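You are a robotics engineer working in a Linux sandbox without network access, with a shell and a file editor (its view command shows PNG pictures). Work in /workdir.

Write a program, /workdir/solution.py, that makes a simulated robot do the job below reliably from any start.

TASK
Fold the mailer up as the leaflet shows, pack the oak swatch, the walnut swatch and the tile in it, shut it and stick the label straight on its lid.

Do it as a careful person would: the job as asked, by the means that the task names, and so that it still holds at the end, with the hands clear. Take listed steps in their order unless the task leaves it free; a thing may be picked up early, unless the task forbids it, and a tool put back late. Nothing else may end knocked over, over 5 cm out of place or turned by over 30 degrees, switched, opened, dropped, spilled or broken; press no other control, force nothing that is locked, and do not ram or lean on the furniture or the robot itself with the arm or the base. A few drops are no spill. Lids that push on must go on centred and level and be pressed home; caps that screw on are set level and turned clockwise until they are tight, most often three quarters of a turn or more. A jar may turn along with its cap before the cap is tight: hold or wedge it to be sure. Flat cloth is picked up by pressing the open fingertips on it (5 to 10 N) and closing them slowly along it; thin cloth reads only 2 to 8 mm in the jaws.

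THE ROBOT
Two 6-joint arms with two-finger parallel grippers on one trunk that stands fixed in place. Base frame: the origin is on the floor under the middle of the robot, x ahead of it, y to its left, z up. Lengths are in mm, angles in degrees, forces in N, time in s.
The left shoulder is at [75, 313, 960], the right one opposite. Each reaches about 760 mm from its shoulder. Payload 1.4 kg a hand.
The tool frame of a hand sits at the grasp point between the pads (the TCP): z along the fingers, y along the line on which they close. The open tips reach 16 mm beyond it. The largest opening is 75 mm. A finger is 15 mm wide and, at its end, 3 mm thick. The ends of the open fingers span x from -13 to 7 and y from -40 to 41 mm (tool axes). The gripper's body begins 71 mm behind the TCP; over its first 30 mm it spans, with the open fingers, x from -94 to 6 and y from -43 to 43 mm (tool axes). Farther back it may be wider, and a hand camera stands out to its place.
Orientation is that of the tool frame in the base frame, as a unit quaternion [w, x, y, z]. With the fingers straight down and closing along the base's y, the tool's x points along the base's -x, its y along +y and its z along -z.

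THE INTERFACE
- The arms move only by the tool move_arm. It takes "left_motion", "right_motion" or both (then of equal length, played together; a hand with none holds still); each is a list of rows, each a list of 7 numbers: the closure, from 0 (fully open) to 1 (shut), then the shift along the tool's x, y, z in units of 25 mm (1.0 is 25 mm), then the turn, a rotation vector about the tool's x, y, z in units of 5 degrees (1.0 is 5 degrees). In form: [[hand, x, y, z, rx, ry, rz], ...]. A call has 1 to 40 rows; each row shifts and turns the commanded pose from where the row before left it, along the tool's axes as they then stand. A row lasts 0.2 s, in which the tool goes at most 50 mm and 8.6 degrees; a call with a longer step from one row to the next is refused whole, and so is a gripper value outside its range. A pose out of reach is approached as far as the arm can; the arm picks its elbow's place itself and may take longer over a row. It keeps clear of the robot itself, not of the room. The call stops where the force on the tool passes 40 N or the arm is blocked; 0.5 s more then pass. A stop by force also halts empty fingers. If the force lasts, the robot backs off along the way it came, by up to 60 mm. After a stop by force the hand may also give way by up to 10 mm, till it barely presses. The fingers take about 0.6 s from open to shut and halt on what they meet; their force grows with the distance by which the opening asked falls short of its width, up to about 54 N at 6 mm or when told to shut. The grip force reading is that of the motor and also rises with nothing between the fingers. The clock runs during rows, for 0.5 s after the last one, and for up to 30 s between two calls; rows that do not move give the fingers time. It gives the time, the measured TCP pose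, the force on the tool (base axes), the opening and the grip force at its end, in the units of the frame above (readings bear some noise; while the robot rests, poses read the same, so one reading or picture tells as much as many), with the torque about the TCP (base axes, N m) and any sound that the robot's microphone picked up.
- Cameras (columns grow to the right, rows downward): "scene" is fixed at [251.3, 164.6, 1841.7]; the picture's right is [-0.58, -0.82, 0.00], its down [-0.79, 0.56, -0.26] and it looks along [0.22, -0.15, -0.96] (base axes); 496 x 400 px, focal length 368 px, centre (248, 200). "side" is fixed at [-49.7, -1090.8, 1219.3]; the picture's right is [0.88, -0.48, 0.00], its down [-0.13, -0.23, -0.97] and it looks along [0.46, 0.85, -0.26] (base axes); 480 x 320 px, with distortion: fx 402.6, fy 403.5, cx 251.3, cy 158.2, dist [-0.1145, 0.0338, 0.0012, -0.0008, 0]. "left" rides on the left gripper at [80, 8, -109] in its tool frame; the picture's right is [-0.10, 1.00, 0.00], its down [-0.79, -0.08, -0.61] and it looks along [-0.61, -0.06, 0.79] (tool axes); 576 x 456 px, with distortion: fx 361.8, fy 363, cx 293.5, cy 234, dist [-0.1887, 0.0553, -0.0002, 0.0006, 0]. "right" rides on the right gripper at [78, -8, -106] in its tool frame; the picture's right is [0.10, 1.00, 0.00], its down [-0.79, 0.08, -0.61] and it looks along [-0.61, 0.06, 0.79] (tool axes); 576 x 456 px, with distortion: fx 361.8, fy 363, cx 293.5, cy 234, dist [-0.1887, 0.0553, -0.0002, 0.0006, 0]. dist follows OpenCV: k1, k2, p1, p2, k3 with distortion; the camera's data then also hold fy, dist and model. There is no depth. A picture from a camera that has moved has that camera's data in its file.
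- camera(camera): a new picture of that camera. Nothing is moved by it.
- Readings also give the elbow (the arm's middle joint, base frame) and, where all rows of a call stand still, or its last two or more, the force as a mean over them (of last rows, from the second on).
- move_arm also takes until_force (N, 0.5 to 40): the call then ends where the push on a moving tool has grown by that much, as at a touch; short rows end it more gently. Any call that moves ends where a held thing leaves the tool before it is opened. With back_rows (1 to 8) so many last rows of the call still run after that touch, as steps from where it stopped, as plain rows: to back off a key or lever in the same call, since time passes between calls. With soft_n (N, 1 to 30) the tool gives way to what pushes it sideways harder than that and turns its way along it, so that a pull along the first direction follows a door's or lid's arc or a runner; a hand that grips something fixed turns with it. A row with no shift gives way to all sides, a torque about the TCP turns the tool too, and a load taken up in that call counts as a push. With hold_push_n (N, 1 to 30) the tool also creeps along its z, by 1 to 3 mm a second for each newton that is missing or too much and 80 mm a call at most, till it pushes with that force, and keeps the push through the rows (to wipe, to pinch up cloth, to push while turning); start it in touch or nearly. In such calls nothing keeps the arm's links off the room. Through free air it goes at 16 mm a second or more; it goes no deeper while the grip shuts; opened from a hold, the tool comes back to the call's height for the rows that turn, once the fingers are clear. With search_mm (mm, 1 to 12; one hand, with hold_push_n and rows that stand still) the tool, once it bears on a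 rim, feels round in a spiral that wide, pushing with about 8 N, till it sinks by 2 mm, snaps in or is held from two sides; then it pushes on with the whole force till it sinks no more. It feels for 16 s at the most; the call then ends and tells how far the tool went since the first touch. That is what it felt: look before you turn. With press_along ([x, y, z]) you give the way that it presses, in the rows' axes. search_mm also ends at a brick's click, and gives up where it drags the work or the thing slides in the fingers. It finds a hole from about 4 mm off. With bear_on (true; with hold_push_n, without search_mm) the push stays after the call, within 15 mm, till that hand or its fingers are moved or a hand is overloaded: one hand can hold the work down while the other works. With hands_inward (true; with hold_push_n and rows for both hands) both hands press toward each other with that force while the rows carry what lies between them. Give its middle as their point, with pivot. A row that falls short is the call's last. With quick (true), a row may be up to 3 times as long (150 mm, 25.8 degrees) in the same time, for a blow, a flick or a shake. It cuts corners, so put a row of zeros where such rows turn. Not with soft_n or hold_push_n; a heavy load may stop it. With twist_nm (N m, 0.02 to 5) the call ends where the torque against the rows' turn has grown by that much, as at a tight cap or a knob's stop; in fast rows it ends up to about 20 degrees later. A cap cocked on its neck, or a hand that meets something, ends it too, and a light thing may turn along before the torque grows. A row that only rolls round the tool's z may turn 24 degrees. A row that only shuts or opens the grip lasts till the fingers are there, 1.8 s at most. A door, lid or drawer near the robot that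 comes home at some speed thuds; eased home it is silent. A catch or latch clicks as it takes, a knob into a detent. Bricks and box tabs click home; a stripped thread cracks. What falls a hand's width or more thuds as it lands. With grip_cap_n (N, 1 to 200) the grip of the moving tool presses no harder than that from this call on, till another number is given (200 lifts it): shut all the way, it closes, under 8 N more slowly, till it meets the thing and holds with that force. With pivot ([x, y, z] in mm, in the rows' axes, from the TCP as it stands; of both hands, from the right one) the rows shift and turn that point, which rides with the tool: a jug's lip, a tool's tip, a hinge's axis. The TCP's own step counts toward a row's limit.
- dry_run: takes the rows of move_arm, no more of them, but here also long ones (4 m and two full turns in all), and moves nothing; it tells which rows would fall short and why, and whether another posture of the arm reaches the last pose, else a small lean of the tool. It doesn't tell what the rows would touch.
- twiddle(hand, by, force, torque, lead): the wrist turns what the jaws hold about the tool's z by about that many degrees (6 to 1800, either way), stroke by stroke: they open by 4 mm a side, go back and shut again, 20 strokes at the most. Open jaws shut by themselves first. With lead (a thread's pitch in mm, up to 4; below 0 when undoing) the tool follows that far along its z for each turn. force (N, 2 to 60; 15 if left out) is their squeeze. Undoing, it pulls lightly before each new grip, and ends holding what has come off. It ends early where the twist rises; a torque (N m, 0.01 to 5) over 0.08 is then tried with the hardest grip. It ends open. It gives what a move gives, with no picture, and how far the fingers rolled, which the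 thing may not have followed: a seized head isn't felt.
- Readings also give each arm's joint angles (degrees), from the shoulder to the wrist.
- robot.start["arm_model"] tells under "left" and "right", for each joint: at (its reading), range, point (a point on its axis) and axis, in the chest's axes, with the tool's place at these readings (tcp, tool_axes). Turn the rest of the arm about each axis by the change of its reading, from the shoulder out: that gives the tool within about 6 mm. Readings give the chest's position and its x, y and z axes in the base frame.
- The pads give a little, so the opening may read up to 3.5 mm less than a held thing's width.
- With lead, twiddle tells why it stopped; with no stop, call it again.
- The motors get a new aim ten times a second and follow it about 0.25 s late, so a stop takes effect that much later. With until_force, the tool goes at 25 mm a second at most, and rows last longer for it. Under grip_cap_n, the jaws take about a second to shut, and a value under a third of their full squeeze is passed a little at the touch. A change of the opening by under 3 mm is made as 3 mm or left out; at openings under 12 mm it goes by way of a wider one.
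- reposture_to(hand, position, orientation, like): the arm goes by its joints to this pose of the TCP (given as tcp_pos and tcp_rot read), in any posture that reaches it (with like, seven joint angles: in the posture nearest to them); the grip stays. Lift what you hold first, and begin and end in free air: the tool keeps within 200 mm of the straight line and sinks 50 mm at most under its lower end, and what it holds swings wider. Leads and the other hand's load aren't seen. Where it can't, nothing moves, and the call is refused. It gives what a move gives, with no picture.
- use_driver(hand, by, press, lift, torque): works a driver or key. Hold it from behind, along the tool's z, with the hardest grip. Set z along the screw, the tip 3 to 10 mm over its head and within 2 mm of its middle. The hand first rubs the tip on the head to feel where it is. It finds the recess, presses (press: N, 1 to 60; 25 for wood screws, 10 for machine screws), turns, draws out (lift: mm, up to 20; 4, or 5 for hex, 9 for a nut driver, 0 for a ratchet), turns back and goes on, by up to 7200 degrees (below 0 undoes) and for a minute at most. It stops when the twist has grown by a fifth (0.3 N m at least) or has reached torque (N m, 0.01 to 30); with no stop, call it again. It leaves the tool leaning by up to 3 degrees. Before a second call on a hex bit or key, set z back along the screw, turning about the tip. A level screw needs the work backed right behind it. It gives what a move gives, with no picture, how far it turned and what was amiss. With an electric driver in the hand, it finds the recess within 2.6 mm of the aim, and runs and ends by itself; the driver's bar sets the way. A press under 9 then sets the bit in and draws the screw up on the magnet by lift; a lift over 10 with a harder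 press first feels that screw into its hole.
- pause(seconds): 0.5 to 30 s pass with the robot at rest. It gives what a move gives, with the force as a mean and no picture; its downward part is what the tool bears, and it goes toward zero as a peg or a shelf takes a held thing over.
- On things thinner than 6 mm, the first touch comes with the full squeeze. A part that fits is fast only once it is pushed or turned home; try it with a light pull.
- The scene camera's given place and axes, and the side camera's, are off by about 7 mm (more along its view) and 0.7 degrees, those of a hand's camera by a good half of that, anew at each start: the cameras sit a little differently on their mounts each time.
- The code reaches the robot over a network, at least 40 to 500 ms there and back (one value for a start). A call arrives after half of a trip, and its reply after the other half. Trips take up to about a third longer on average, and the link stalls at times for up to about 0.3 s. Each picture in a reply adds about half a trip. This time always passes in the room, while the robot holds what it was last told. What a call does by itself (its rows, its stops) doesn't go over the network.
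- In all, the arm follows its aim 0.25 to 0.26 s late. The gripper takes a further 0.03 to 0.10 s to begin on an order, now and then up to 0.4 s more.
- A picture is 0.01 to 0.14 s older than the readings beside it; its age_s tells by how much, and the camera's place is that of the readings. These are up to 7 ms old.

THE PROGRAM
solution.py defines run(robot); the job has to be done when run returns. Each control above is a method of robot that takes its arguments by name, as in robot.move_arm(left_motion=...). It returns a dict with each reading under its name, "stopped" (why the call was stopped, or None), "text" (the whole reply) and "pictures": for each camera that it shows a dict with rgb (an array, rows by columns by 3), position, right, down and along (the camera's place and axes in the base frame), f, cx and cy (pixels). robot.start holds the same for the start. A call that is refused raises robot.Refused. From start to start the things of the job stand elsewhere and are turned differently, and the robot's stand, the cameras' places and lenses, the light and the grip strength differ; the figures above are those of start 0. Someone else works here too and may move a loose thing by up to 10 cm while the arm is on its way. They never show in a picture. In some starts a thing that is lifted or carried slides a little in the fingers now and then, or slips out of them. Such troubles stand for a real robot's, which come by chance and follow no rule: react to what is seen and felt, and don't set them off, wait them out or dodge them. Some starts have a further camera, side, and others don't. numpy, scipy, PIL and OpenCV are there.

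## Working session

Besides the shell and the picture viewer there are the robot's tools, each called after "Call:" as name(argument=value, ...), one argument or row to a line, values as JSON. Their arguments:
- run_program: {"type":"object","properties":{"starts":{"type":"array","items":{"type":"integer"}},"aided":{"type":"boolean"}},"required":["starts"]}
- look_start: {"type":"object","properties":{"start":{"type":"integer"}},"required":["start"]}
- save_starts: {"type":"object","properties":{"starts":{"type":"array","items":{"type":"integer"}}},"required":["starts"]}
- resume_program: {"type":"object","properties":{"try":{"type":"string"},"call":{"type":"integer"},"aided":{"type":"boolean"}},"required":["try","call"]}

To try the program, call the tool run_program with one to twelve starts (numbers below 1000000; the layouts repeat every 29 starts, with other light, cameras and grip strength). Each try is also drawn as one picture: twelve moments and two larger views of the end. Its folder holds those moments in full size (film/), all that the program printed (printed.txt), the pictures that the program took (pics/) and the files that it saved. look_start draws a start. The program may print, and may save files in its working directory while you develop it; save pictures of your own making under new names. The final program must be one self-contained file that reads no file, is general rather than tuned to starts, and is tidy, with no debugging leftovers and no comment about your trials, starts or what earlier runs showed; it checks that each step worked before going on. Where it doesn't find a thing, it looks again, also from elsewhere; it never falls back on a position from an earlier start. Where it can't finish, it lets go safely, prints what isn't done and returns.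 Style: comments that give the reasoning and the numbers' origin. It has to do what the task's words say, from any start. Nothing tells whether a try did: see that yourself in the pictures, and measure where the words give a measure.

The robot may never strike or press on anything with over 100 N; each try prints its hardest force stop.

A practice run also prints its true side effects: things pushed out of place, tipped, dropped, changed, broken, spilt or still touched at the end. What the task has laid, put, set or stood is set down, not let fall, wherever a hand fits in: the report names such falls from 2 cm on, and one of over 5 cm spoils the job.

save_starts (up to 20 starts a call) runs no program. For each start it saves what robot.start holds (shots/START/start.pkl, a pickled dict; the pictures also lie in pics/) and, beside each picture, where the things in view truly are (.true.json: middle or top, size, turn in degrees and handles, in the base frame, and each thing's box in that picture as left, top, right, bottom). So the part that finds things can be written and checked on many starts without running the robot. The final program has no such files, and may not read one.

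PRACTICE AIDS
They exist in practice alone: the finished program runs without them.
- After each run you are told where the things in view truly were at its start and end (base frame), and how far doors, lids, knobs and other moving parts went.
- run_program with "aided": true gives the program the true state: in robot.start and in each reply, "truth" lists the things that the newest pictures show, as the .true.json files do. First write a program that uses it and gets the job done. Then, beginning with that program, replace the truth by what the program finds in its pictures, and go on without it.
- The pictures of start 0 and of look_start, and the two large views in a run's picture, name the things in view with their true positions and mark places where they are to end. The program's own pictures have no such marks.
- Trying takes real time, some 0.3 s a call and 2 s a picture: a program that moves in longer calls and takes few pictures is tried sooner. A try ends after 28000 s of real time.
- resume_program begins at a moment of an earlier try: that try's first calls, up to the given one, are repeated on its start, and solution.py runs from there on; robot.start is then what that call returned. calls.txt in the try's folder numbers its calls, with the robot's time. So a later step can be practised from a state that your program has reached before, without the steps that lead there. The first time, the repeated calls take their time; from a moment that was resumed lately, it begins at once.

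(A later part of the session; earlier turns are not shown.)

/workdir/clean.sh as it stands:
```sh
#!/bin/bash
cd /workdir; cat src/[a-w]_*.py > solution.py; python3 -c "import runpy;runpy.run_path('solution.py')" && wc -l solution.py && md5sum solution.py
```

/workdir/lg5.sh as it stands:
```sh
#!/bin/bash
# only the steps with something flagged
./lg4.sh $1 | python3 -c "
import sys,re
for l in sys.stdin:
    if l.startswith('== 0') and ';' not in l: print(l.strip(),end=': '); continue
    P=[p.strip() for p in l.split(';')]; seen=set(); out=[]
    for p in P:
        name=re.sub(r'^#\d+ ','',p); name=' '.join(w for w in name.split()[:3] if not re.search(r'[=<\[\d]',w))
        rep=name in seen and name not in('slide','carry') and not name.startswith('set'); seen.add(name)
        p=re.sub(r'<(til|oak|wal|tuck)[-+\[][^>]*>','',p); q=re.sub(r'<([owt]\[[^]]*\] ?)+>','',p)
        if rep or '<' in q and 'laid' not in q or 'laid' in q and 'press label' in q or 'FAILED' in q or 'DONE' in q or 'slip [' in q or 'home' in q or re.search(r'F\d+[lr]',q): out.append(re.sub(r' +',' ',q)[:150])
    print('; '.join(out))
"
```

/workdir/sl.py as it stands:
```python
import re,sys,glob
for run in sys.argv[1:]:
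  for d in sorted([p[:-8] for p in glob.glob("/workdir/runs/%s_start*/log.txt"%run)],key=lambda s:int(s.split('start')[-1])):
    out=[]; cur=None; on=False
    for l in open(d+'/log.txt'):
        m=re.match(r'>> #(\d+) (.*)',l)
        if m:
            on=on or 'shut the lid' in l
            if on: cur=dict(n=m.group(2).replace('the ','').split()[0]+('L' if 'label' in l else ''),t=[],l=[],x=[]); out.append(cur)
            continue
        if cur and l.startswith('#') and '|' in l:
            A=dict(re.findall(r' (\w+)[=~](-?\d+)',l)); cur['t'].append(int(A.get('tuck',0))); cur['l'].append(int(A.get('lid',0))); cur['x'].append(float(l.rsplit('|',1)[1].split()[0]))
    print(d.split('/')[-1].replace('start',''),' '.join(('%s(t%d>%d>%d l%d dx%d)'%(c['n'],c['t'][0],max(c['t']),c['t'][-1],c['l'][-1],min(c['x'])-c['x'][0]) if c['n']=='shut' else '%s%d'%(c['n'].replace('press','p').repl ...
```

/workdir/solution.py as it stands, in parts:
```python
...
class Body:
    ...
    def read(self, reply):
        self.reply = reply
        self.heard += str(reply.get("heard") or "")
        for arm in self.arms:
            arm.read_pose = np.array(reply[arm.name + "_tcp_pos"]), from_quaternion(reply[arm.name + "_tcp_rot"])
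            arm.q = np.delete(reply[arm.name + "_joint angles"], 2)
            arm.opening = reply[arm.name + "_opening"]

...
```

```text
truly, at the start (base frame, mm): mailer middle [342.0, -80.0, 741.0], turned -49.0 degrees; oak swatch middle [268.0, 284.0, 748.0], turned -49.0 degrees; mailer inside top [345.0, -77.0, 743.0], turned -49.0 degrees; walnut swatch middle [414.0, 423.0, 748.0], turned 169.0 degrees; tile middle [553.0, 198.0, 748.0], turned -3.0 degrees; label middle [459.0, -377.0, 815.0], turned -92.0 degrees; mailer front wall middle [276.0, -138.0, 741.0], turned to 0.0 degrees (shut 90.0, open 0.0); mailer left lid wing middle [403.0, 115.0, 741.0], turned to 0.0 degrees (shut 90.0, open 0.0); mailer right front ear middle [353.0, -223.0, 741.0], turned to -0.0 degrees (shut 90.0, open 0.0); mailer right outer wall middle [424.0, -174.0, 741.0], turned to -0.0 degrees (shut 90.0, open 0.0); mailer left front ear middle [201.0, -51.0, 741.0], turned to -0.0 degrees (shut 90.0, open 0.0); mailer left back ear middle [331.0, 64.0, 741.0], turned to 0.0 degrees (shut 90.0, open 0.0); mailer back wall middle [408.0, -22.0, 741.0], turned to -0.0 degrees (shut 90.0, open 0.0); mailer left outer wall middle [259.0, 14.0, 741.0], turned to -0.0 degrees (shut 90.0, open 0.0); mailer right wall top middle [447.0, -200.0, 741.0], turned to 0.0 degrees (shut 90.0, open 0.0); mailer right back ear middle [483.0, -109.0, 741.0], turned to 0.0 degrees (shut 90.0, open 0.0)
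truly, at the end (base frame, mm): mailer middle [386.0, 19.0, 741.0], turned -89.0 degrees; oak swatch middle [387.0, 67.0, 751.0], turned 0.0 degrees; mailer inside top [390.0, 19.0, 743.0], turned -89.0 degrees; walnut swatch middle [392.0, -29.0, 751.0], turned -179.0 degrees; tile middle [394.0, 18.0, 751.0], turned 0.0 degrees; label middle [389.0, 0.0, 804.0], turned -89.0 degrees; mailer left wall top middle [385.0, 109.0, 805.0], turned to 84.8 degrees (shut 90.0, open 0.0); mailer left front ear middle [353.0, 109.0, 772.0], turned to 89.5 degrees (shut 90.0, open 0.0); mailer left outer wall middle [385.0, 113.0, 773.0], turned to 89.6 degrees (shut 90.0, open 0.0); mailer right wall top middle [388.0, -71.0, 805.0], turned to 88.4 degrees (shut 90.0, open 0.0); mailer left lid wing middle [386.0, 100.0, 779.0], turned to 91.9 degrees (shut 90.0, open 0.0); mailer left inner wall middle [385.0, 106.0, 774.0], turned to 94.5 degrees (shut 90.0, open 0.0); mailer left back ear middle [416.0, 110.0, 771.0], turned to 89.5 degrees (shut 90.0, open 0.0); mailer right front ear middle [356.0, -71.0, 772.0], turned to 89.5 degrees (shut 90.0, open 0.0); mailer right outer wall middle [388.0, -74.0, 773.0], turned to 89.6 degrees (shut 90.0, open 0.0); mailer right inner wall middle [388.0, -67.0, 774.0], turned to 90.9 degrees (shut 90.0, open 0.0)
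truly, parts that move: mailer front wall turns from 90 (shut) to 0 (open) degrees: 0 at the start, 0 to 146.6 on the way, 89.3 at the end; mailer left lid wing turns from 90 (shut) to 0 (open) degrees: 0 at the start, -1.6 to 156.1 on the way, 91.9 at the end; mailer right front ear turns from 90 (shut) to 0 (open) degrees: -0 at the start, -27.9 to 148.4 on the way, 89.5 at the end; mailer right outer wall turns from 90 (shut) to 0 (open) degrees: -0 at the start, -6.3 to 90.4 on the way, 89.6 at the end; mailer left front ear turns from 90 (shut) to 0 (open) degrees: -0 at the start, -27.9 to 149.3 on the way, 89.5 at the end; mailer left back ear turns from 90 (shut) to 0 (open) degrees: 0 at the start, -19.5 to 147.4 on the way, 89.5 at the end; mailer back wall turns from 90 (shut) to 0 (open) degrees: -0 at the start, -0.2 to 143.5 on the way, 91.1 at the end; mailer left outer wall turns from 90 (shut) to 0 (open) degrees: -0 at the start, -7.5 to 90.4 on the way, 89.6 at the end

start 2026: the program ran to its end; ended at 1877 s after 919 calls; force stops 1, the hardest at 40 N; side effects: none; picture: runs/102_start2026/film.png
truly, at the start (base frame, mm): mailer middle [403.0, 66.0, 741.0], turned -112.0 degrees; oak swatch middle [319.0, 370.0, 748.0], turned 15.0 degrees; mailer inside top [407.0, 64.0, 743.0], turned -112.0 degrees; walnut swatch middle [493.0, 365.0, 748.0], turned -89.0 degrees; tile middle [608.0, 337.0, 748.0], turned 166.0 degrees; label middle [382.0, -307.0, 815.0], turned -120.0 degrees; label feeder middle [424.0, -331.0, 777.0], turned -120.0 degrees; mailer left front ear middle [367.0, 205.0, 741.0], turned to -0.0 degrees (shut 90.0, open 0.0); mailer front wall middle [322.0, 99.0, 741.0], turned to 0.0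 degrees (shut 90.0, open 0.0); mailer left wall top middle [464.0, 214.0, 741.0], turned to 0.0 degrees (shut 90.0, open 0.0); mailer left outer wall middle [451.0, 182.0, 741.0], turned to -0.0 degrees (shut 90.0, open 0.0); mailer left inner wall middle [477.0, 246.0, 741.0], turned to 0.0 degrees (shut 90.0, open 0.0); mailer right inner wall middle [330.0, -114.0, 741.0], turned to 0.0 degrees (shut 90.0, open 0.0); mailer right wall top middle [343.0, -82.0, 741.0], turned to 0.0 degrees (shut 90.0, open 0.0); mailer left back ear middle [527.0, 140.0, 741.0], turned to 0.0 degrees (shut 90.0, open 0.0); mailer right front ear middle [280.0, -8.0, 741.0], turned to -0.0 degrees (shut 90.0, open 0.0)
truly, at the end (base frame, mm): mailer middle [386.0, 22.0, 741.0], turned -87.0 degrees; oak swatch middle [380.0, 70.0, 751.0], turned 3.0 degrees; mailer inside top [390.0, 22.0, 743.0], turned -87.0 degrees; walnut swatch middle [389.0, -25.0, 751.0], turned -178.0 degrees; tile middle [391.0, 21.0, 751.0], turned -178.0 degrees; label middle [389.0, 1.0, 804.0], turned -87.0 degrees; label feeder middle [424.0, -331.0, 777.0], turned -120.0 degrees; mailer left wall top middle [382.0, 112.0, 805.0], turned to 82.1 degrees (shut 90.0, open 0.0); mailer left front ear middle [350.0, 111.0, 772.0], turned to 89.5 degrees (shut 90.0, open 0.0); mailer left outer wall middle [382.0, 115.0, 773.0], turned to 89.6 degrees (shut 90.0, open 0.0); mailer left lid wing middle [383.0, 104.0, 779.0], turned to 90.8 degrees (shut 90.0, open 0.0); mailer left inner wall middle [382.0, 108.0, 774.0], turned to 97.1 degrees (shut 90.0, open 0.0); mailer right wall top middle [391.0, -68.0, 804.0], turned to 90.5 degrees (shut 90.0, open 0.0); mailer left back ear middle [413.0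, 114.0, 771.0], turned to 89.5 degrees (shut 90.0, open 0.0); mailer right front ear middle [359.0, -69.0, 772.0], turned to 89.5 degrees (shut 90.0, open 0.0); mailer right outer wall middle [391.0, -71.0, 773.0], turned to 89.6 degrees (shut 90.0, open 0.0)
truly, parts that move: mailer left front ear turns from 90 (shut) to 0 (open) degrees: -0 at the start, -25.2 to 149.6 on the way, 89.5 at the end; mailer front wall turns from 90 (shut) to 0 (open) degrees: 0 at the start, 0 to 145.5 on the way, 89.2 at the end; mailer left wall top turns from 90 (shut) to 0 (open) degrees: 0 at the start, -0.4 to 98.2 on the way, 82.1 at the end; mailer left outer wall turns from 90 (shut) to 0 (open) degrees: -0 at the start, -5.4 to 90.4 on the way, 89.6 at the end; mailer left inner wall turns from 90 (shut) to 0 (open) degrees: 0 at the start, 0 to 110.1 on the way, 97.1 at the end; mailer right inner wall turns from 90 (shut) to 0 (open) degrees: 0 at the start, -0.1 to 99.3 on the way, 88.9 at the end; mailer right wall top turns from 90 (shut) to 0 (open) degrees: 0 at the start, -0.4 to 98.6 on the way, 90.5 at the end; mailer left back ear turns from 90 (shut) to 0 (open) degrees: 0 at the start, -22.4 to 148 on the way, 89.5 at the end
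Trying to pack the tile: the tile slipped out of the fingers.

start 2027: the program ran to its end; ended at 1926 s after 963 calls; force stops 0; side effects: none; picture: runs/102_start2027/film.png
truly, at the start (base frame, mm): mailer middle [435.0, -36.0, 741.0], turned 161.0 degrees; oak swatch middle [289.0, 338.0, 748.0], turned 35.0 degrees; mailer inside top [434.0, -40.0, 743.0], turned 161.0 degrees; walnut swatch middle [280.0, 242.0, 748.0], turned 52.0 degrees; tile middle [416.0, 237.0, 748.0], turned -6.0 degrees; label middle [373.0, -480.0, 815.0], turned -90.0 degrees; mailer right back ear middle [298.0, -80.0, 741.0], turned to 0.0 degrees (shut 90.0, open 0.0); mailer right lid wing middle [278.0, -166.0, 741.0], turned to 0.0 degrees (shut 90.0, open 0.0); mailer back wall middle [406.0, -119.0, 741.0], turned to -0.0 degrees (shut 90.0, open 0.0); mailer lid middle [378.0, -201.0, 741.0], turned to -0.0 degrees (shut 90.0, open 0.0); mailer right outer wall middle [317.0, 5.0, 741.0], turned to -0.0 degrees (shut 90.0, open 0.0); mailer right wall top middle [284.0, 17.0, 741.0], turned to 0.0 degrees (shut 90.0, open 0.0); mailer right inner wall middle [252.0, 28.0, 741.0], turned to 0.0 degrees (shut 90.0, open 0.0); mailer right front ear middle [355.0, 84.0, 741.0], turned to -0.0 degrees (shut 90.0, open 0.0); mailer tuck flap middle [350.0, -279.0, 741.0], turned to -0.0 degrees (shut 90.0, open 0.0); mailer left lid wing middle [477.0, -236.0, 741.0], turned to 0.0 degrees (shut 90.0, open 0.0)
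truly, at the end (base frame, mm): mailer middle [378.0, 9.0, 741.0], turned -84.0 degrees; oak swatch middle [373.0, 57.0, 751.0], turned 5.0 degrees; mailer inside top [382.0, 9.0, 743.0], turned -84.0 degrees; walnut swatch middle [381.0, -35.0, 751.0], turned 5.0 degrees; tile middle [387.0, 11.0, 751.0], turned 5.0 degrees; label middle [377.0, -10.0, 805.0], turned -84.0 degrees; mailer left wall top middle [369.0, 99.0, 805.0], turned to 86.9 degrees (shut 90.0, open 0.0); mailer right wall top middle [387.0, -81.0, 805.0], turned to 89.5 degrees (shut 90.0, open 0.0); mailer left outer wall middle [369.0, 102.0, 773.0], turned to 89.6 degrees (shut 90.0, open 0.0); mailer left front ear middle [338.0, 95.0, 772.0], turned to 89.5 degrees (shut 90.0, open 0.0); mailer left lid wing middle [371.0, 89.0, 780.0], turned to 92.4 degrees (shut 90.0, open 0.0); mailer left inner wall middle [370.0, 95.0, 774.0], turned to 92.4 degrees (shut 90.0, open 0.0); mailer left back ear middle [400.0, 101.0, 771.0], turned to 89.5 degrees (shut 90.0, open 0.0); mailer right front ear middle [356.0, -84.0, 772.0], turned to 89.5 degrees (shut 90.0, open 0.0); mailer right outer wall middle [388.0, -84.0, 773.0], turned to 89.6 degrees (shut 90.0, open 0.0); mailer right lid wing middle [387.0, -71.0, 780.0], turned to 94.4 degrees (shut 90.0, open 0.0)
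truly, parts that move: mailer right back ear turns from 90 (shut) to 0 (open) degrees: 0 at the start, -13.8 to 147.9 on the way, 89.5 at the end; mailer right lid wing turns from 90 (shut) to 0 (open) degrees: 0 at the start, -1.8 to 160.6 on the way, 94.4 at the end; mailer back wall turns from 90 (shut) to 0 (open) degrees: -0 at the start, -0.1 to 147.1 on the way, 91.1 at the end; mailer lid turns from 90 (shut) to 0 (open) degrees: -0 at the start, -86.2 to 91.4 on the way, 90.1 at the end; mailer right outer wall turns from 90 (shut) to 0 (open) degrees: -0 at the start, -7.1 to 90.4 on the way, 89.6 at the end; mailer right wall top turns from 90 (shut) to 0 (open) degrees: 0 at the start, -0.4 to 99.4 on the way, 89.5 at the end; mailer right inner wall turns from 90 (shut) to 0 (open) degrees: 0 at the start, -0.1 to 108.5 on the way, 89.9 at the end; mailer right front ear turns from 90 (shut) to 0 (open) degrees: -0 at the start, -27.9 to 148.9 on the way, 89.5 at the end
Trying to pack the tile: the tile has been moved.

start 2028: the program ran to its end; ended at 2032 s after 885 calls; force stops 0; side effects: none; picture: runs/102_start2028/film.png
truly, at the start (base frame, mm): mailer middle [389.0, -92.0, 741.0], turned 65.0 degrees; oak swatch middle [415.0, 200.0, 748.0], turned -157.0 degrees; mailer inside top [386.0, -91.0, 743.0], turned 65.0 degrees; walnut swatch middle [430.0, 313.0, 748.0], turned 47.0 degrees; tile middle [291.0, 223.0, 748.0], turned -26.0 degrees; label middle [340.0, -345.0, 815.0], turned -119.0 degrees; mailer back wall middle [309.0, -55.0, 741.0], turned to -0.0 degrees (shut 90.0, open 0.0); mailer left back ear middle [262.0, -160.0, 741.0], turned to 0.0 degrees (shut 90.0, open 0.0); mailer left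 outer wall middle [336.0, -206.0, 741.0], turned to -0.0 degrees (shut 90.0, open 0.0); mailer left lid wing middle [186.0, -114.0, 741.0], turned to 0.0 degrees (shut 90.0, open 0.0); mailer lid middle [231.0, -19.0, 741.0], turned to -0.0 degrees (shut 90.0, open 0.0); mailer left wall top middle [322.0, -237.0, 741.0], turned to 0.0 degrees (shut 90.0, open 0.0); mailer right lid wing middle [275.0, 77.0, 741.0], turned to 0.0 degrees (shut 90.0, open 0.0); mailer right back ear middle [359.0, 48.0, 741.0], turned to 0.0 degrees (shut 90.0, open 0.0); mailer left inner wall middle [307.0, -268.0, 741.0], turned to 0.0 degrees (shut 90.0, open 0.0); mailer front wall middle [469.0, -129.0, 741.0], turned to 0.0 degrees (shut 90.0, open 0.0)
truly, at the end (base frame, mm): mailer middle [386.0, 15.0, 741.0], turned -88.0 degrees; oak swatch middle [388.0, 66.0, 751.0], turned -179.0 degrees; mailer inside top [390.0, 15.0, 743.0], turned -88.0 degrees; walnut swatch middle [382.0, -30.0, 751.0], turned 0.0 degrees; tile middle [390.0, 16.0, 751.0], turned 0.0 degrees; label middle [387.0, -5.0, 805.0], turned -88.0 degrees; label feeder middle [381.0, -369.0, 777.0], turned -119.0 degrees; mailer left wall top middle [384.0, 105.0, 804.0], turned to 92.4 degrees (shut 90.0, open 0.0); mailer left front ear middle [352.0, 104.0, 772.0], turned to 89.5 degrees (shut 90.0, open 0.0); mailer left outer wall middle [383.0, 108.0, 773.0], turned to 89.6 degrees (shut 90.0, open 0.0); mailer right wall top middle [388.0, -75.0, 805.0], turned to 89.9 degrees (shut 90.0, open 0.0); mailer left lid wing middle [385.0, 96.0, 780.0], turned to 92.6 degrees (shut 90.0, open 0.0); mailer left inner wall middle [384.0, 101.0, 773.0], turned to 86.9 degrees (shut 90.0, open 0.0);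 mailer left back ear middle [414.0, 106.0, 771.0], turned to 89.5 degrees (shut 90.0, open 0.0); mailer right front ear middle [357.0, -76.0, 772.0], turned to 89.5 degrees (shut 90.0, open 0.0); mailer right outer wall middle [389.0, -79.0, 773.0], turned to 89.6 degrees (shut 90.0, open 0.0)
truly, parts that move: mailer back wall turns from 90 (shut) to 0 (open) degrees: -0 at the start, -0.1 to 146.2 on the way, 90.9 at the end; mailer left back ear turns from 90 (shut) to 0 (open) degrees: 0 at the start, -27.2 to 148.1 on the way, 89.5 at the end; mailer left outer wall turns from 90 (shut) to 0 (open) degrees: -0 at the start, -9.8 to 90.4 on the way, 89.6 at the end; mailer left lid wing turns from 90 (shut) to 0 (open) degrees: 0 at the start, -2.1 to 156.1 on the way, 92.6 at the end; mailer lid turns from 90 (shut) to 0 (open) degrees: -0 at the start, -85.5 to 91.5 on the way, 90.5 at the end; mailer left wall top turns from 90 (shut) to 0 (open) degrees: 0 at the start, -0.4 to 99.4 on the way, 92.4 at the end; mailer right lid wing turns from 90 (shut) to 0 (open) degrees: 0 at the start, -1.8 to 161.8 on the way, 89.6 at the end; mailer right back ear turns from 90 (shut) to 0 (open) degrees: 0 at the start, -13.1 to 148 on the way, 89.5 at the end
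Trying to pack the oak swatch: the oak swatch has been moved.

start 2029: the program ran to its end; ended at 2133 s after 891 calls; force stops 0; side effects: none; picture: runs/102_start2029/film.png
truly, at the start (base frame, mm): mailer middle [332.0, 24.0, 741.0], turned -87.0 degrees; oak swatch middle [568.0, 296.0, 748.0], turned 144.0 degrees; mailer inside top [336.0, 24.0, 743.0], turned -87.0 degrees; walnut swatch middle [284.0, 295.0, 748.0], turned 113.0 degrees; tile middle [292.0, 408.0, 748.0], turned 107.0 degrees; label middle [395.0, -359.0, 815.0], turned -64.0 degrees; mailer left inner wall middle [322.0, 218.0, 741.0], turned to 0.0 degrees (shut 90.0, open 0.0); mailer left wall top middle [323.0, 183.0, 741.0], turned to 0.0 degrees (shut 90.0, open 0.0); mailer front wall middle [245.0, 19.0, 741.0], turned to 0.0 degrees (shut 90.0, open 0.0); mailer right front ear middle [252.0, -96.0, 741.0], turned to -0.0 degrees (shut 90.0, open 0.0); mailer left outer wall middle [325.0, 149.0, 741.0], turned to -0.0 degrees (shut 90.0, open 0.0); mailer right outer wall middle [339.0, -101.0, 741.0], turned to -0.0 degrees (shut 90.0, open 0.0); mailer right wall top middle [341.0, -136.0, 741.0], turned to 0.0 degrees (shut 90.0, open 0.0); mailer left front ear middle [239.0, 134.0, 741.0], turned to -0.0 degrees (shut 90.0, open 0.0); mailer left back ear middle [412.0, 143.0, 741.0], turned to 0.0 degrees (shut 90.0, open 0.0); mailer right inner wall middle [343.0, -170.0, 741.0], turned to 0.0 degrees (shut 90.0, open 0.0)
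truly, at the end (base frame, mm): mailer middle [395.0, 23.0, 741.0], turned -87.0 degrees; oak swatch middle [399.0, 73.0, 751.0], turned -179.0 degrees; mailer inside top [399.0, 23.0, 743.0], turned -87.0 degrees; walnut swatch middle [394.0, -21.0, 751.0], turned -178.0 degrees; tile middle [398.0, 25.0, 751.0], turned 2.0 degrees; label middle [399.0, 2.0, 804.0], turned -90.0 degrees; label feeder middle [439.0, -338.0, 777.0], turned -65.0 degrees; mailer left wall top middle [391.0, 113.0, 805.0], turned to 84.6 degrees (shut 90.0, open 0.0); mailer left front ear middle [359.0, 112.0, 772.0], turned to 89.5 degrees (shut 90.0, open 0.0); mailer left outer wall middle [390.0, 117.0, 773.0], turned to 89.6 degrees (shut 90.0, open 0.0); mailer left lid wing middle [392.0, 104.0, 779.0], turned to 93.5 degrees (shut 90.0, open 0.0); mailer left inner wall middle [391.0, 110.0, 774.0], turned to 94.7 degrees (shut 90.0, open 0.0); mailer right wall top middle [399.0, -67.0, 805.0], turned to 83.7 degrees (shut 90.0, open 0.0); mailer left back ear middle [421.0, 115.0, 771.0], turned to 89.5 degrees (shut 90.0, open 0.0); mailer right front ear middle [367.0, -68.0, 772.0], turned to 89.5 degrees (shut 90.0, open 0.0); mailer right outer wall middle [399.0, -70.0, 773.0], turned to 89.6 degrees (shut 90.0, open 0.0)
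truly, parts that move: mailer left inner wall turns from 90 (shut) to 0 (open) degrees: 0 at the start, 0 to 110.2 on the way, 94.7 at the end; mailer left wall top turns from 90 (shut) to 0 (open) degrees: 0 at the start, -0.4 to 98.8 on the way, 84.6 at the end; mailer front wall turns from 90 (shut) to 0 (open) degrees: 0 at the start, 0 to 145.2 on the way, 89.3 at the end; mailer right front ear turns from 90 (shut) to 0 (open) degrees: -0 at the start, -24.4 to 149.2 on the way, 89.5 at the end; mailer left outer wall turns from 90 (shut) to 0 (open) degrees: -0 at the start, -7.9 to 90.4 on the way, 89.6 at the end; mailer right outer wall turns from 90 (shut) to 0 (open) degrees: -0 at the start, -6 to 90.4 on the way, 89.6 at the end; mailer right wall top turns from 90 (shut) to 0 (open) degrees: 0 at the start, -0.4 to 99 on the way, 83.7 at the end; mailer left front ear turns from 90 (shut) to 0 (open) degrees: -0 at the start, -24.4 to 149 on the way, 89.5 at the end
Trying to pack the walnut swatch: the walnut swatch has been moved.

start 2030: the program ran to its end; ended at 1772 s after 827 calls; force stops 0; side effects: none; picture: runs/102_start2030/film.png
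truly, at the start (base frame, mm): mailer middle [438.0, -3.0, 741.0], turned -88.0 degrees; oak swatch middle [640.0, 194.0, 748.0], turned 129.0 degrees; mailer inside top [442.0, -2.0, 743.0], turned -88.0 degrees; walnut swatch middle [683.0, 360.0, 748.0], turned 10.0 degrees; tile middle [446.0, 298.0, 748.0], turned 61.0 degrees; label middle [642.0, -330.0, 815.0], turned -105.0 degrees; mailer left front ear middle [348.0, 110.0, 741.0], turned to -0.0 degrees (shut 90.0, open 0.0); mailer left inner wall middle [432.0, 192.0, 741.0], turned to 0.0 degrees (shut 90.0, open 0.0); mailer left wall top middle [433.0, 157.0, 741.0], turned to 0.0 degrees (shut 90.0, open 0.0); mailer left outer wall middle [434.0, 122.0, 741.0], turned to -0.0 degrees (shut 90.0, open 0.0); mailer left back ear middle [521.0, 115.0, 741.0], turned to 0.0 degrees (shut 90.0, open 0.0); mailer front wall middle [350.0, -5.0, 741.0], turned to -0.0 degrees (shut 90.0, open 0.0); mailer back wall middle [526.0, 0.0, 741.0], turned to -0.0 degrees (shut 90.0, open 0.0); mailer left lid wing middle [609.0, 108.0, 741.0], turned to 0.0 degrees (shut 90.0, open 0.0); mailer right inner wall middle [444.0, -197.0, 741.0], turned to 0.0 degrees (shut 90.0, open 0.0); mailer right front ear middle [355.0, -120.0, 741.0], turned to -0.0 degrees (shut 90.0, open 0.0)
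truly, at the end (base frame, mm): mailer middle [390.0, 14.0, 741.0], turned -90.0 degrees; oak swatch middle [396.0, 66.0, 751.0], turned 178.0 degrees; mailer inside top [394.0, 14.0, 743.0], turned -90.0 degrees; walnut swatch middle [394.0, -31.0, 751.0], turned -1.0 degrees; tile middle [398.0, 14.0, 751.0], turned -1.0 degrees; label middle [388.0, -7.0, 804.0], turned -89.0 degrees; mailer left wall top middle [390.0, 104.0, 804.0], turned to 91.6 degrees (shut 90.0, open 0.0); mailer right wall top middle [391.0, -76.0, 805.0], turned to 90.4 degrees (shut 90.0, open 0.0); mailer left front ear middle [358.0, 104.0, 772.0], turned to 89.5 degrees (shut 90.0, open 0.0); mailer left outer wall middle [390.0, 108.0, 773.0], turned to 89.6 degrees (shut 90.0, open 0.0); mailer right front ear middle [359.0, -76.0, 772.0], turned to 89.5 degrees (shut 90.0, open 0.0); mailer left lid wing middle [391.0, 95.0, 779.0], turned to 91.8 degrees (shut 90.0, open 0.0); mailer left inner wall middle [390.0, 101.0, 773.0], turned to 87.8 degrees (shut 90.0, open 0.0); mailer right outer wall middle [391.0, -79.0, 773.0], turned to 89.6 degrees (shut 90.0, open 0.0); mailer right lid wing middle [392.0, -67.0, 779.0], turned to 91.1 degrees (shut 90.0, open 0.0); mailer right inner wall middle [391.0, -72.0, 773.0], turned to 89.0 degrees (shut 90.0, open 0.0)
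truly, parts that move: mailer left front ear turns from 90 (shut) to 0 (open) degrees: -0 at the start, -24.7 to 149.5 on the way, 89.5 at the end; mailer left inner wall turns from 90 (shut) to 0 (open) degrees: 0 at the start, 0 to 100 on the way, 87.8 at the end; mailer left wall top turns from 90 (shut) to 0 (open) degrees: 0 at the start, -0.5 to 99.2 on the way, 91.6 at the end; mailer left outer wall turns from 90 (shut) to 0 (open) degrees: -0 at the start, -5.6 to 90.4 on the way, 89.6 at the end; mailer left back ear turns from 90 (shut) to 0 (open) degrees: 0 at the start, -24.8 to 147.8 on the way, 89.5 at the end; mailer front wall turns from 90 (shut) to 0 (open) degrees: -0 at the start, -0 to 145.3 on the way, 89.3 at the end; mailer back wall turns from 90 (shut) to 0 (open) degrees: -0 at the start, -0.1 to 145.4 on the way, 91.1 at the end; mailer left lid wing turns from 90 (shut) to 0 (open) degrees: 0 at the start, -2.1 to 158.5 on the way, 91.8 at the end

start 2031: the program ran to its end; ended at 1780 s after 893 calls; force stops 0; side effects: none; picture: runs/102_start2031/film.png
truly, at the start (base frame, mm): mailer middle [424.0, -99.0, 741.0], turned -68.0 degrees; oak swatch middle [461.0, 358.0, 748.0], turned -6.0 degrees; mailer inside top [427.0, -98.0, 743.0], turned -68.0 degrees; walnut swatch middle [573.0, 182.0, 748.0], turned -166.0 degrees; tile middle [471.0, 241.0, 748.0], turned 11.0 degrees; label middle [449.0, -402.0, 815.0], turned -83.0 degrees; mailer front wall middle [343.0, -133.0, 741.0], turned to 0.0 degrees (shut 90.0, open 0.0); mailer left front ear middle [300.0, -26.0, 741.0], turned to -0.0 degrees (shut 90.0, open 0.0); mailer left outer wall middle [376.0, 16.0, 741.0], turned to -0.0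 degrees (shut 90.0, open 0.0); mailer left wall top middle [363.0, 49.0, 741.0], turned to 0.0 degrees (shut 90.0, open 0.0); mailer right front ear middle [387.0, -238.0, 741.0], turned to -0.0 degrees (shut 90.0, open 0.0); mailer left inner wall middle [350.0, 80.0, 741.0], turned to 0.0 degrees (shut 90.0, open 0.0); mailer back wall middle [505.0, -65.0, 741.0], turned to -0.0 degrees (shut 90.0, open 0.0); mailer right outer wall middle [471.0, -215.0, 741.0], turned to -0.0 degrees (shut 90.0, open 0.0); mailer left back ear middle [460.0, 40.0, 741.0], turned to 0.0 degrees (shut 90.0, open 0.0); mailer right wall top middle [485.0, -247.0, 741.0], turned to 0.0 degrees (shut 90.0, open 0.0)
truly, at the end (base frame, mm): mailer middle [390.0, 9.0, 741.0], turned -88.0 degrees; oak swatch middle [390.0, 59.0, 751.0], turned 1.0 degrees; mailer inside top [394.0, 9.0, 743.0], turned -88.0 degrees; walnut swatch middle [404.0, -38.0, 751.0], turned -178.0 degrees; tile middle [398.0, 8.0, 751.0], turned 2.0 degrees; label middle [389.0, -9.0, 804.0], turned -87.0 degrees; mailer left wall top middle [386.0, 99.0, 805.0], turned to 84.1 degrees (shut 90.0, open 0.0); mailer left outer wall middle [386.0, 102.0, 773.0], turned to 89.6 degrees (shut 90.0, open 0.0); mailer right wall top middle [394.0, -81.0, 805.0], turned to 90.2 degrees (shut 90.0, open 0.0); mailer left front ear middle [355.0, 98.0, 772.0], turned to 89.5 degrees (shut 90.0, open 0.0); mailer left inner wall middle [387.0, 95.0, 774.0], turned to 95.2 degrees (shut 90.0, open 0.0); mailer left lid wing middle [388.0, 89.0, 779.0], turned to 93.7 degrees (shut 90.0, open 0.0); mailer left back ear middle [417.0, 100.0, 771.0], turned to 89.5 degrees (shut 90.0, open 0.0); mailer right front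 ear middle [362.0, -83.0, 772.0], turned to 89.5 degrees (shut 90.0, open 0.0); mailer right outer wall middle [394.0, -85.0, 773.0], turned to 89.6 degrees (shut 90.0, open 0.0); label feeder middle [496.0, -396.0, 777.0], turned -83.0 degrees
truly, parts that move: mailer front wall turns from 90 (shut) to 0 (open) degrees: 0 at the start, 0 to 146.4 on the way, 89.3 at the end; mailer left front ear turns from 90 (shut) to 0 (open) degrees: -0 at the start, -27.9 to 149.3 on the way, 89.5 at the end; mailer left outer wall turns from 90 (shut) to 0 (open) degrees: -0 at the start, -8.7 to 90.4 on the way, 89.6 at the end; mailer left wall top turns from 90 (shut) to 0 (open) degrees: 0 at the start, -0.4 to 99 on the way, 84.1 at the end; mailer right front ear turns from 90 (shut) to 0 (open) degrees: -0 at the start, -27.9 to 149.2 on the way, 89.5 at the end; mailer left inner wall turns from 90 (shut) to 0 (open) degrees: 0 at the start, 0 to 109.6 on the way, 95.2 at the end; mailer back wall turns from 90 (shut) to 0 (open) degrees: -0 at the start, -0.1 to 144.2 on the way, 91.1 at the end; mailer right outer wall turns from 90 (shut) to 0 (open) degrees: -0 at the start, -7.5 to 90.4 on the way, 89.6 at the end

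start 2032: the program ran to its end; ended at 2025 s after 917 calls; force stops 1, the hardest at 40 N; side effects: none; picture: runs/102_start2032/film.png
truly, at the start (base frame, mm): mailer middle [415.0, -8.0, 741.0], turned -42.0 degrees; oak swatch middle [325.0, 371.0, 748.0], turned -124.0 degrees; mailer inside top [418.0, -5.0, 743.0], turned -42.0 degrees; walnut swatch middle [479.0, 374.0, 748.0], turned 68.0 degrees; tile middle [629.0, 421.0, 748.0], turned 128.0 degrees; label middle [303.0, -319.0, 815.0], turned -69.0 degrees; label feeder middle [348.0, -301.0, 777.0], turned -69.0 degrees; mailer right front ear middle [442.0, -149.0, 741.0], turned to -0.0 degrees (shut 90.0, open 0.0); mailer front wall middle [356.0, -73.0, 741.0], turned to 0.0 degrees (shut 90.0, open 0.0); mailer right inner wall middle [558.0, -139.0, 741.0], turned to 0.0 degrees (shut 90.0, open 0.0); mailer right wall top middle [533.0, -116.0, 741.0], turned to 0.0 degrees (shut 90.0, open 0.0); mailer right outer wall middle [507.0, -92.0, 741.0], turned to -0.0 degrees (shut 90.0, open 0.0)
truly, at the end (base frame, mm): mailer middle [382.0, 45.0, 741.0], turned -89.0 degrees; oak swatch middle [382.0, 95.0, 751.0], turned 179.0 degrees; mailer inside top [386.0, 45.0, 743.0], turned -89.0 degrees; walnut swatch middle [382.0, 1.0, 751.0], turned -1.0 degrees; tile middle [387.0, 47.0, 751.0], turned 179.0 degrees; label middle [385.0, 24.0, 804.0], turned -90.0 degrees; label feeder middle [343.0, -296.0, 777.0], turned -75.0 degrees; mailer left wall top middle [381.0, 135.0, 805.0], turned to 86.3 degrees (shut 90.0, open 0.0); mailer left front ear middle [349.0, 135.0, 772.0], turned to 89.5 degrees (shut 90.0, open 0.0); mailer left outer wall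 middle [381.0, 138.0, 773.0], turned to 89.6 degrees (shut 90.0, open 0.0); mailer left lid wing middle [382.0, 126.0, 779.0], turned to 93.2 degrees (shut 90.0, open 0.0); mailer left inner wall middle [381.0, 131.0, 774.0], turned to 93.0 degrees (shut 90.0, open 0.0); mailer left back ear middle [412.0, 135.0, 771.0], turned to 89.5 degrees (shut 90.0, open 0.0); mailer right wall top middle [383.0, -45.0, 805.0], turned to 87.8 degrees (shut 90.0, open 0.0); mailer lid middle [382.0, 45.0, 802.0], turned to 91.3 degrees (shut 90.0, open 0.0); mailer right front ear middle [351.0, -46.0, 772.0], turned to 89.5 degrees (shut 90.0, open 0.0)
truly, parts that move: mailer right front ear turns from 90 (shut) to 0 (open) degrees: -0 at the start, -24.7 to 148.9 on the way, 89.5 at the end; mailer front wall turns from 90 (shut) to 0 (open) degrees: 0 at the start, 0 to 145.3 on the way, 89.3 at the end; mailer right inner wall turns from 90 (shut) to 0 (open) degrees: 0 at the start, 0 to 105.3 on the way, 91.6 at the end; mailer right wall top turns from 90 (shut) to 0 (open) degrees: 0 at the start, -0.4 to 99.5 on the way, 87.8 at the end; mailer right outer wall turns from 90 (shut) to 0 (open) degrees: -0 at the start, -6.8 to 90.4 on the way, 89.6 at the end; mailer left inner wall turns from 90 (shut) to 0 (open) degrees: 0 at the start, -0.1 to 106.8 on the way, 93 at the end; mailer left wall top turns from 90 (shut) to 0 (open) degrees: -0 at the start, -0.4 to 98.1 on the way, 86.3 at the end; mailer left back ear turns from 90 (shut) to 0 (open) degrees: 0 at the start, -25.6 to 148.1 on the way, 89.5 at the end
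Trying to lay the label on the lid: the label has stayed on the feeder.

start 2033: the program ran to its end; ended at 2008 s after 944 calls; force stops 2, the hardest at 40 N; side effects: none; picture: runs/102_start2033/film.png
truly, at the start (base frame, mm): mailer middle [475.0, 72.0, 741.0], turned -113.0 degrees; oak swatch middle [419.0, 481.0, 748.0], turned 9.0 degrees; mailer inside top [478.0, 70.0, 743.0], turned -113.0 degrees; walnut swatch middle [462.0, 373.0, 748.0], turned 73.0 degrees; tile middle [657.0, 247.0, 748.0], turned -176.0 degrees; label middle [528.0, -403.0, 815.0], turned -82.0 degrees; label feeder middle [576.0, -396.0, 777.0], turned -82.0 degrees; mailer right inner wall middle [398.0, -107.0, 741.0], turned to 0.0 degrees (shut 90.0, open 0.0); mailer right wall top middle [412.0, -75.0, 741.0], turned to 0.0 degrees (shut 90.0, open 0.0); mailer right outer wall middle [426.0, -43.0, 741.0], turned to -0.0 degrees (shut 90.0, open 0.0)
truly, at the end (base frame, mm): mailer middle [375.0, 10.0, 741.0], turned -83.0 degrees; oak swatch middle [377.0, 59.0, 751.0], turned 7.0 degrees; mailer inside top [379.0, 10.0, 743.0], turned -83.0 degrees; walnut swatch middle [380.0, -33.0, 751.0], turned 5.0 degrees; tile middle [380.0, 13.0, 751.0], turned -175.0 degrees; label middle [374.0, -10.0, 804.0], turned -84.0 degrees; mailer left wall top middle [364.0, 99.0, 805.0], turned to 87.2 degrees (shut 90.0, open 0.0); mailer right wall top middle [385.0, -80.0, 805.0], turned to 88.4 degrees (shut 90.0, open 0.0); mailer left outer wall middle [364.0, 103.0, 773.0], turned to 89.6 degrees (shut 90.0, open 0.0); mailer left front ear middle [333.0, 96.0, 772.0], turned to 89.5 degrees (shut 90.0, open 0.0); mailer left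 lid wing middle [366.0, 90.0, 779.0], turned to 93.7 degrees (shut 90.0, open 0.0); mailer left inner wall middle [365.0, 96.0, 774.0], turned to 92.2 degrees (shut 90.0, open 0.0); mailer left back ear middle [395.0, 103.0, 771.0], turned to 89.5 degrees (shut 90.0, open 0.0); mailer right front ear middle [354.0, -83.0, 772.0], turned to 89.5 degrees (shut 90.0, open 0.0); mailer right outer wall middle [386.0, -83.0, 773.0], turned to 89.6 degrees (shut 90.0, open 0.0); mailer right inner wall middle [385.0, -76.0, 774.0], turned to 90.9 degrees (shut 90.0, open 0.0)
truly, parts that move: mailer right inner wall turns from 90 (shut) to 0 (open) degrees: 0 at the start, 0 to 111.8 on the way, 90.9 at the end; mailer right wall top turns from 90 (shut) to 0 (open) degrees: 0 at the start, -0.5 to 99.4 on the way, 88.4 at the end; mailer right outer wall turns from 90 (shut) to 0 (open) degrees: -0 at the start, -10.1 to 90.4 on the way, 89.6 at the end; mailer front wall turns from 90 (shut) to 0 (open) degrees: 0 at the start, 0 to 145.8 on the way, 89.3 at the end; mailer left front ear turns from 90 (shut) to 0 (open) degrees: -0 at the start, -25.9 to 148.9 on the way, 89.5 at the end; mailer right front ear turns from 90 (shut) to 0 (open) degrees: -0 at the start, -25.9 to 149.7 on the way, 89.5 at the end; mailer left outer wall turns from 90 (shut) to 0 (open) degrees: -0 at the start, -6.2 to 90.4 on the way, 89.6 at the end; mailer left wall top turns from 90 (shut) to 0 (open) degrees: 0 at the start, -0.5 to 98.3 on the way, 87.2 at the end
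Trying to pack the walnut swatch: the walnut swatch has been moved.
```

```bash
cd /workdir; ./lg5.sh 102 | grep . | cut -c1-700; python3 sl.py 102
```

```text
#514 pack tile <trouble #516 tile has been moved> ; #529 pack tile ; #600 push samples together ; #623 push samples together ; == slip [0.3 -3.3 0 ] 1.1 <laid[21 -2]-0.3>; #846 press label on <laid[22 -2]-0.3>; == DONE
#94 slide F101l off[-3, 19, 5]; == slip [0 -2.7 0 ] 0.6 <laid[20 1]0.2>; #820 press label on <laid[20 1]-0.0>; == DONE
#135 slide F143r; == slip [1.5 -3.8 0 ] 0.3 <laid[23 4]-0.8>; #854 press label on <laid[23 4]-1.1>; == DONE
#221 carry <#224 left hand out of reach, approached as far as arm can row 3 (row 3> <#225 left hand out of reach, approached as far as arm can row 1 (; == slip [-1.4 0.2 0 ] 0.6 <laid[19 4]-0.1>; #828 press label on <laid[19 4]0.1>; == DONE
#590 pack tile <trouble #603 tile slipped out of fingers> ; #616 pack tile ; == slip [-2.5 -1.5 0 ] 1.1 tuck=85 <laid[21 3]0.7>; #872 press label on F890l <laid[21 3]1.0>; == DONE
#598 pack tile <trouble #600 tile has been moved> <search ['tile']>; #620 pack tile ; #688 push samples together ; #712 push samples together ; == slip [-1.1 -3.9 0 ] 1.6 <laid[20 -1]0.7>; #917 press label on <laid[20 -2]0.6>; == DONE
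#489 pack oak <trouble #491 oak swatch has been moved> <search ['oak swatch']>; #508 pack oak ; == slip [-2.1 0.5 0 ] 2.3 tuck=85 <laid[18 2]0.4>; #839 press label on <laid[18 2]0.2>; == DONE
#532 pack walnut <trouble #534 walnut swatch has been moved> ; #547 pack walnut ; == slip [0.5 2.2 0 ] -1.9 <laid[21 5]-2.9>; #844 press label on <laid[21 5]-3.1>; == DONE
== slip [-2.8 -6.4 0 ] 1.2 <laid[22 0]0.4>; #781 press label on <laid[22 0]0.6>; == DONE
== slip [-4.2 -4.7 0 ] 1.5 <laid[18 -1]-0.1>; #847 press label on <laid[18 -1]0.2>; == DONE
#805 lay label on lid F818r <trouble #824 label has stayed on feeder>; #837 lay label on lid; == slip [2.5 11.6 0 ] -3.6 <laid[20 4]-0.4>; #870 press label on <laid[20 4]-0.3>; == DONE
#519 pack walnut <trouble #521 walnut swatch has been moved> <search ['walnut swatch']>; #539 pack walnut ; #646 push samples together ; #670 push samples together ; == slip [0.1 -2.7 0 ] 0.8 <laid[20 -3]-1.0>; #893 press label on F902l F919l <laid[20 -3]-0.2>; == DONE
102_2022 shut(t83>138>88 l91 dx-4) y91 pL91
102_2023 shut(t84>140>88 l91 dx-6) y91 pL91
102_2024 shut(t83>140>88 l91 dx-2) y91 pL91
102_2025 shut(t81>135>88 l91 dx-2) y91 pL91
102_2026 shut(t82>142>88 l91 dx-4) y91 pL91
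102_2027 shut(t80>139>88 l91 dx-4) y91 pL90
102_2028 shut(t82>139>88 l91 dx-3) y91 pL90
102_2029 shut(t84>139>88 l91 dx-4) y91 pL91
102_2030 shut(t82>130>88 l91 dx-1) y91 pL91
102_2031 shut(t81>141>88 l91 dx-4) y91 pL91
102_2032 shut(t81>136>88 l91 dx-3) y91 y91 pL91
102_2033 shut(t83>141>88 l91 dx-2) y91 pL91
```

```bash
cd /workdir && diff -r src bak_1830 && echo same; ./clean.sh; awk 'length>120' solution.py | wc -l; python3 -c "import ast;ast.parse(open('solution.py').read());print('ok')"; wc -l solution.py; grep -n -i -E "truth|debug|TODO|open\(|pickle|imwrite|\.save" solution.py | head -20; diff good_099.py solution.py
```

```text
same
2935 solution.py
b9395c2b8df3230d86d02a23fc0fbc17  solution.py
0
ok
2935 solution.py
2313a2314
> TUCK_V = -44.0      # the tuck flap needs 4 mm behind the front wall, and a sample is seen within some 6 mm
2382a2384,2397
>     def draw_back(self, name):
>         """A sample at the front wall would stop the tuck flap. No finger fits in there, so draw it by its top."""
>         arm, (u, v, _) = self.left, self.packed[name].centre
> 
>         def tips(middle):
>             """On the sample, a little toward the lid from its middle, so that it trails straight."""
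>             return bearing_on(self.mailer.point(u, middle + 6, CARD + SAMPLE[2]), tool(self.mailer.yaw + 90, 22), -Z)
> 
>         self.approach(arm, tips(v).but(Z * 6), Z * 70, within=2)
>         self.move(arm, tips(v).but(push=-Z * 6), step=3, rest=1)
>         self.move(arm, tips(PACKED_V).but(push=6 * (FRICTION * self.mailer.axes[:, 1] - Z)), step=3, rest=2)
>         self.body.settle(arm, within=3, rounds=2, only=(X, Y), most=10)
>         self.lift_off(arm, height=85)
> 
2697c2712,2713
<             if angle["front"] < 80:
---
>             # Once the back wall stands, it is in the way of a second try; the side walls will draw both upright.
>             if angle["front"] < (80 if angle["back"] < 25 else 62):
2723a2740,2742
>                 for name, box in self.packed.items():
>                     if box.centre[1] - np.abs(box.axes[1]) @ box.half < TUCK_V:
>                         yield Step("draw the %s off the front wall" % name, "lid", "draw_back", [name])
2726c2745
<                 if angle[side + " wing"] < 83:
---
>                 if angle[side + " wing"] < (83 if angle["tuck"] < 45 else 78):
2862c2881
<         # Nudging and gathering only make room; where they keep failing, the job may well succeed without.
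---
>         # Some steps only make room; where they keep failing, the job may well succeed without.
2864c2883
<                      if step.method not in ("nudge", "gather") or self.tries[step.name] < 3), None)
---
>                      if step.method not in ("nudge", "gather", "draw_back") or self.tries[step.name] < 3), None)
```

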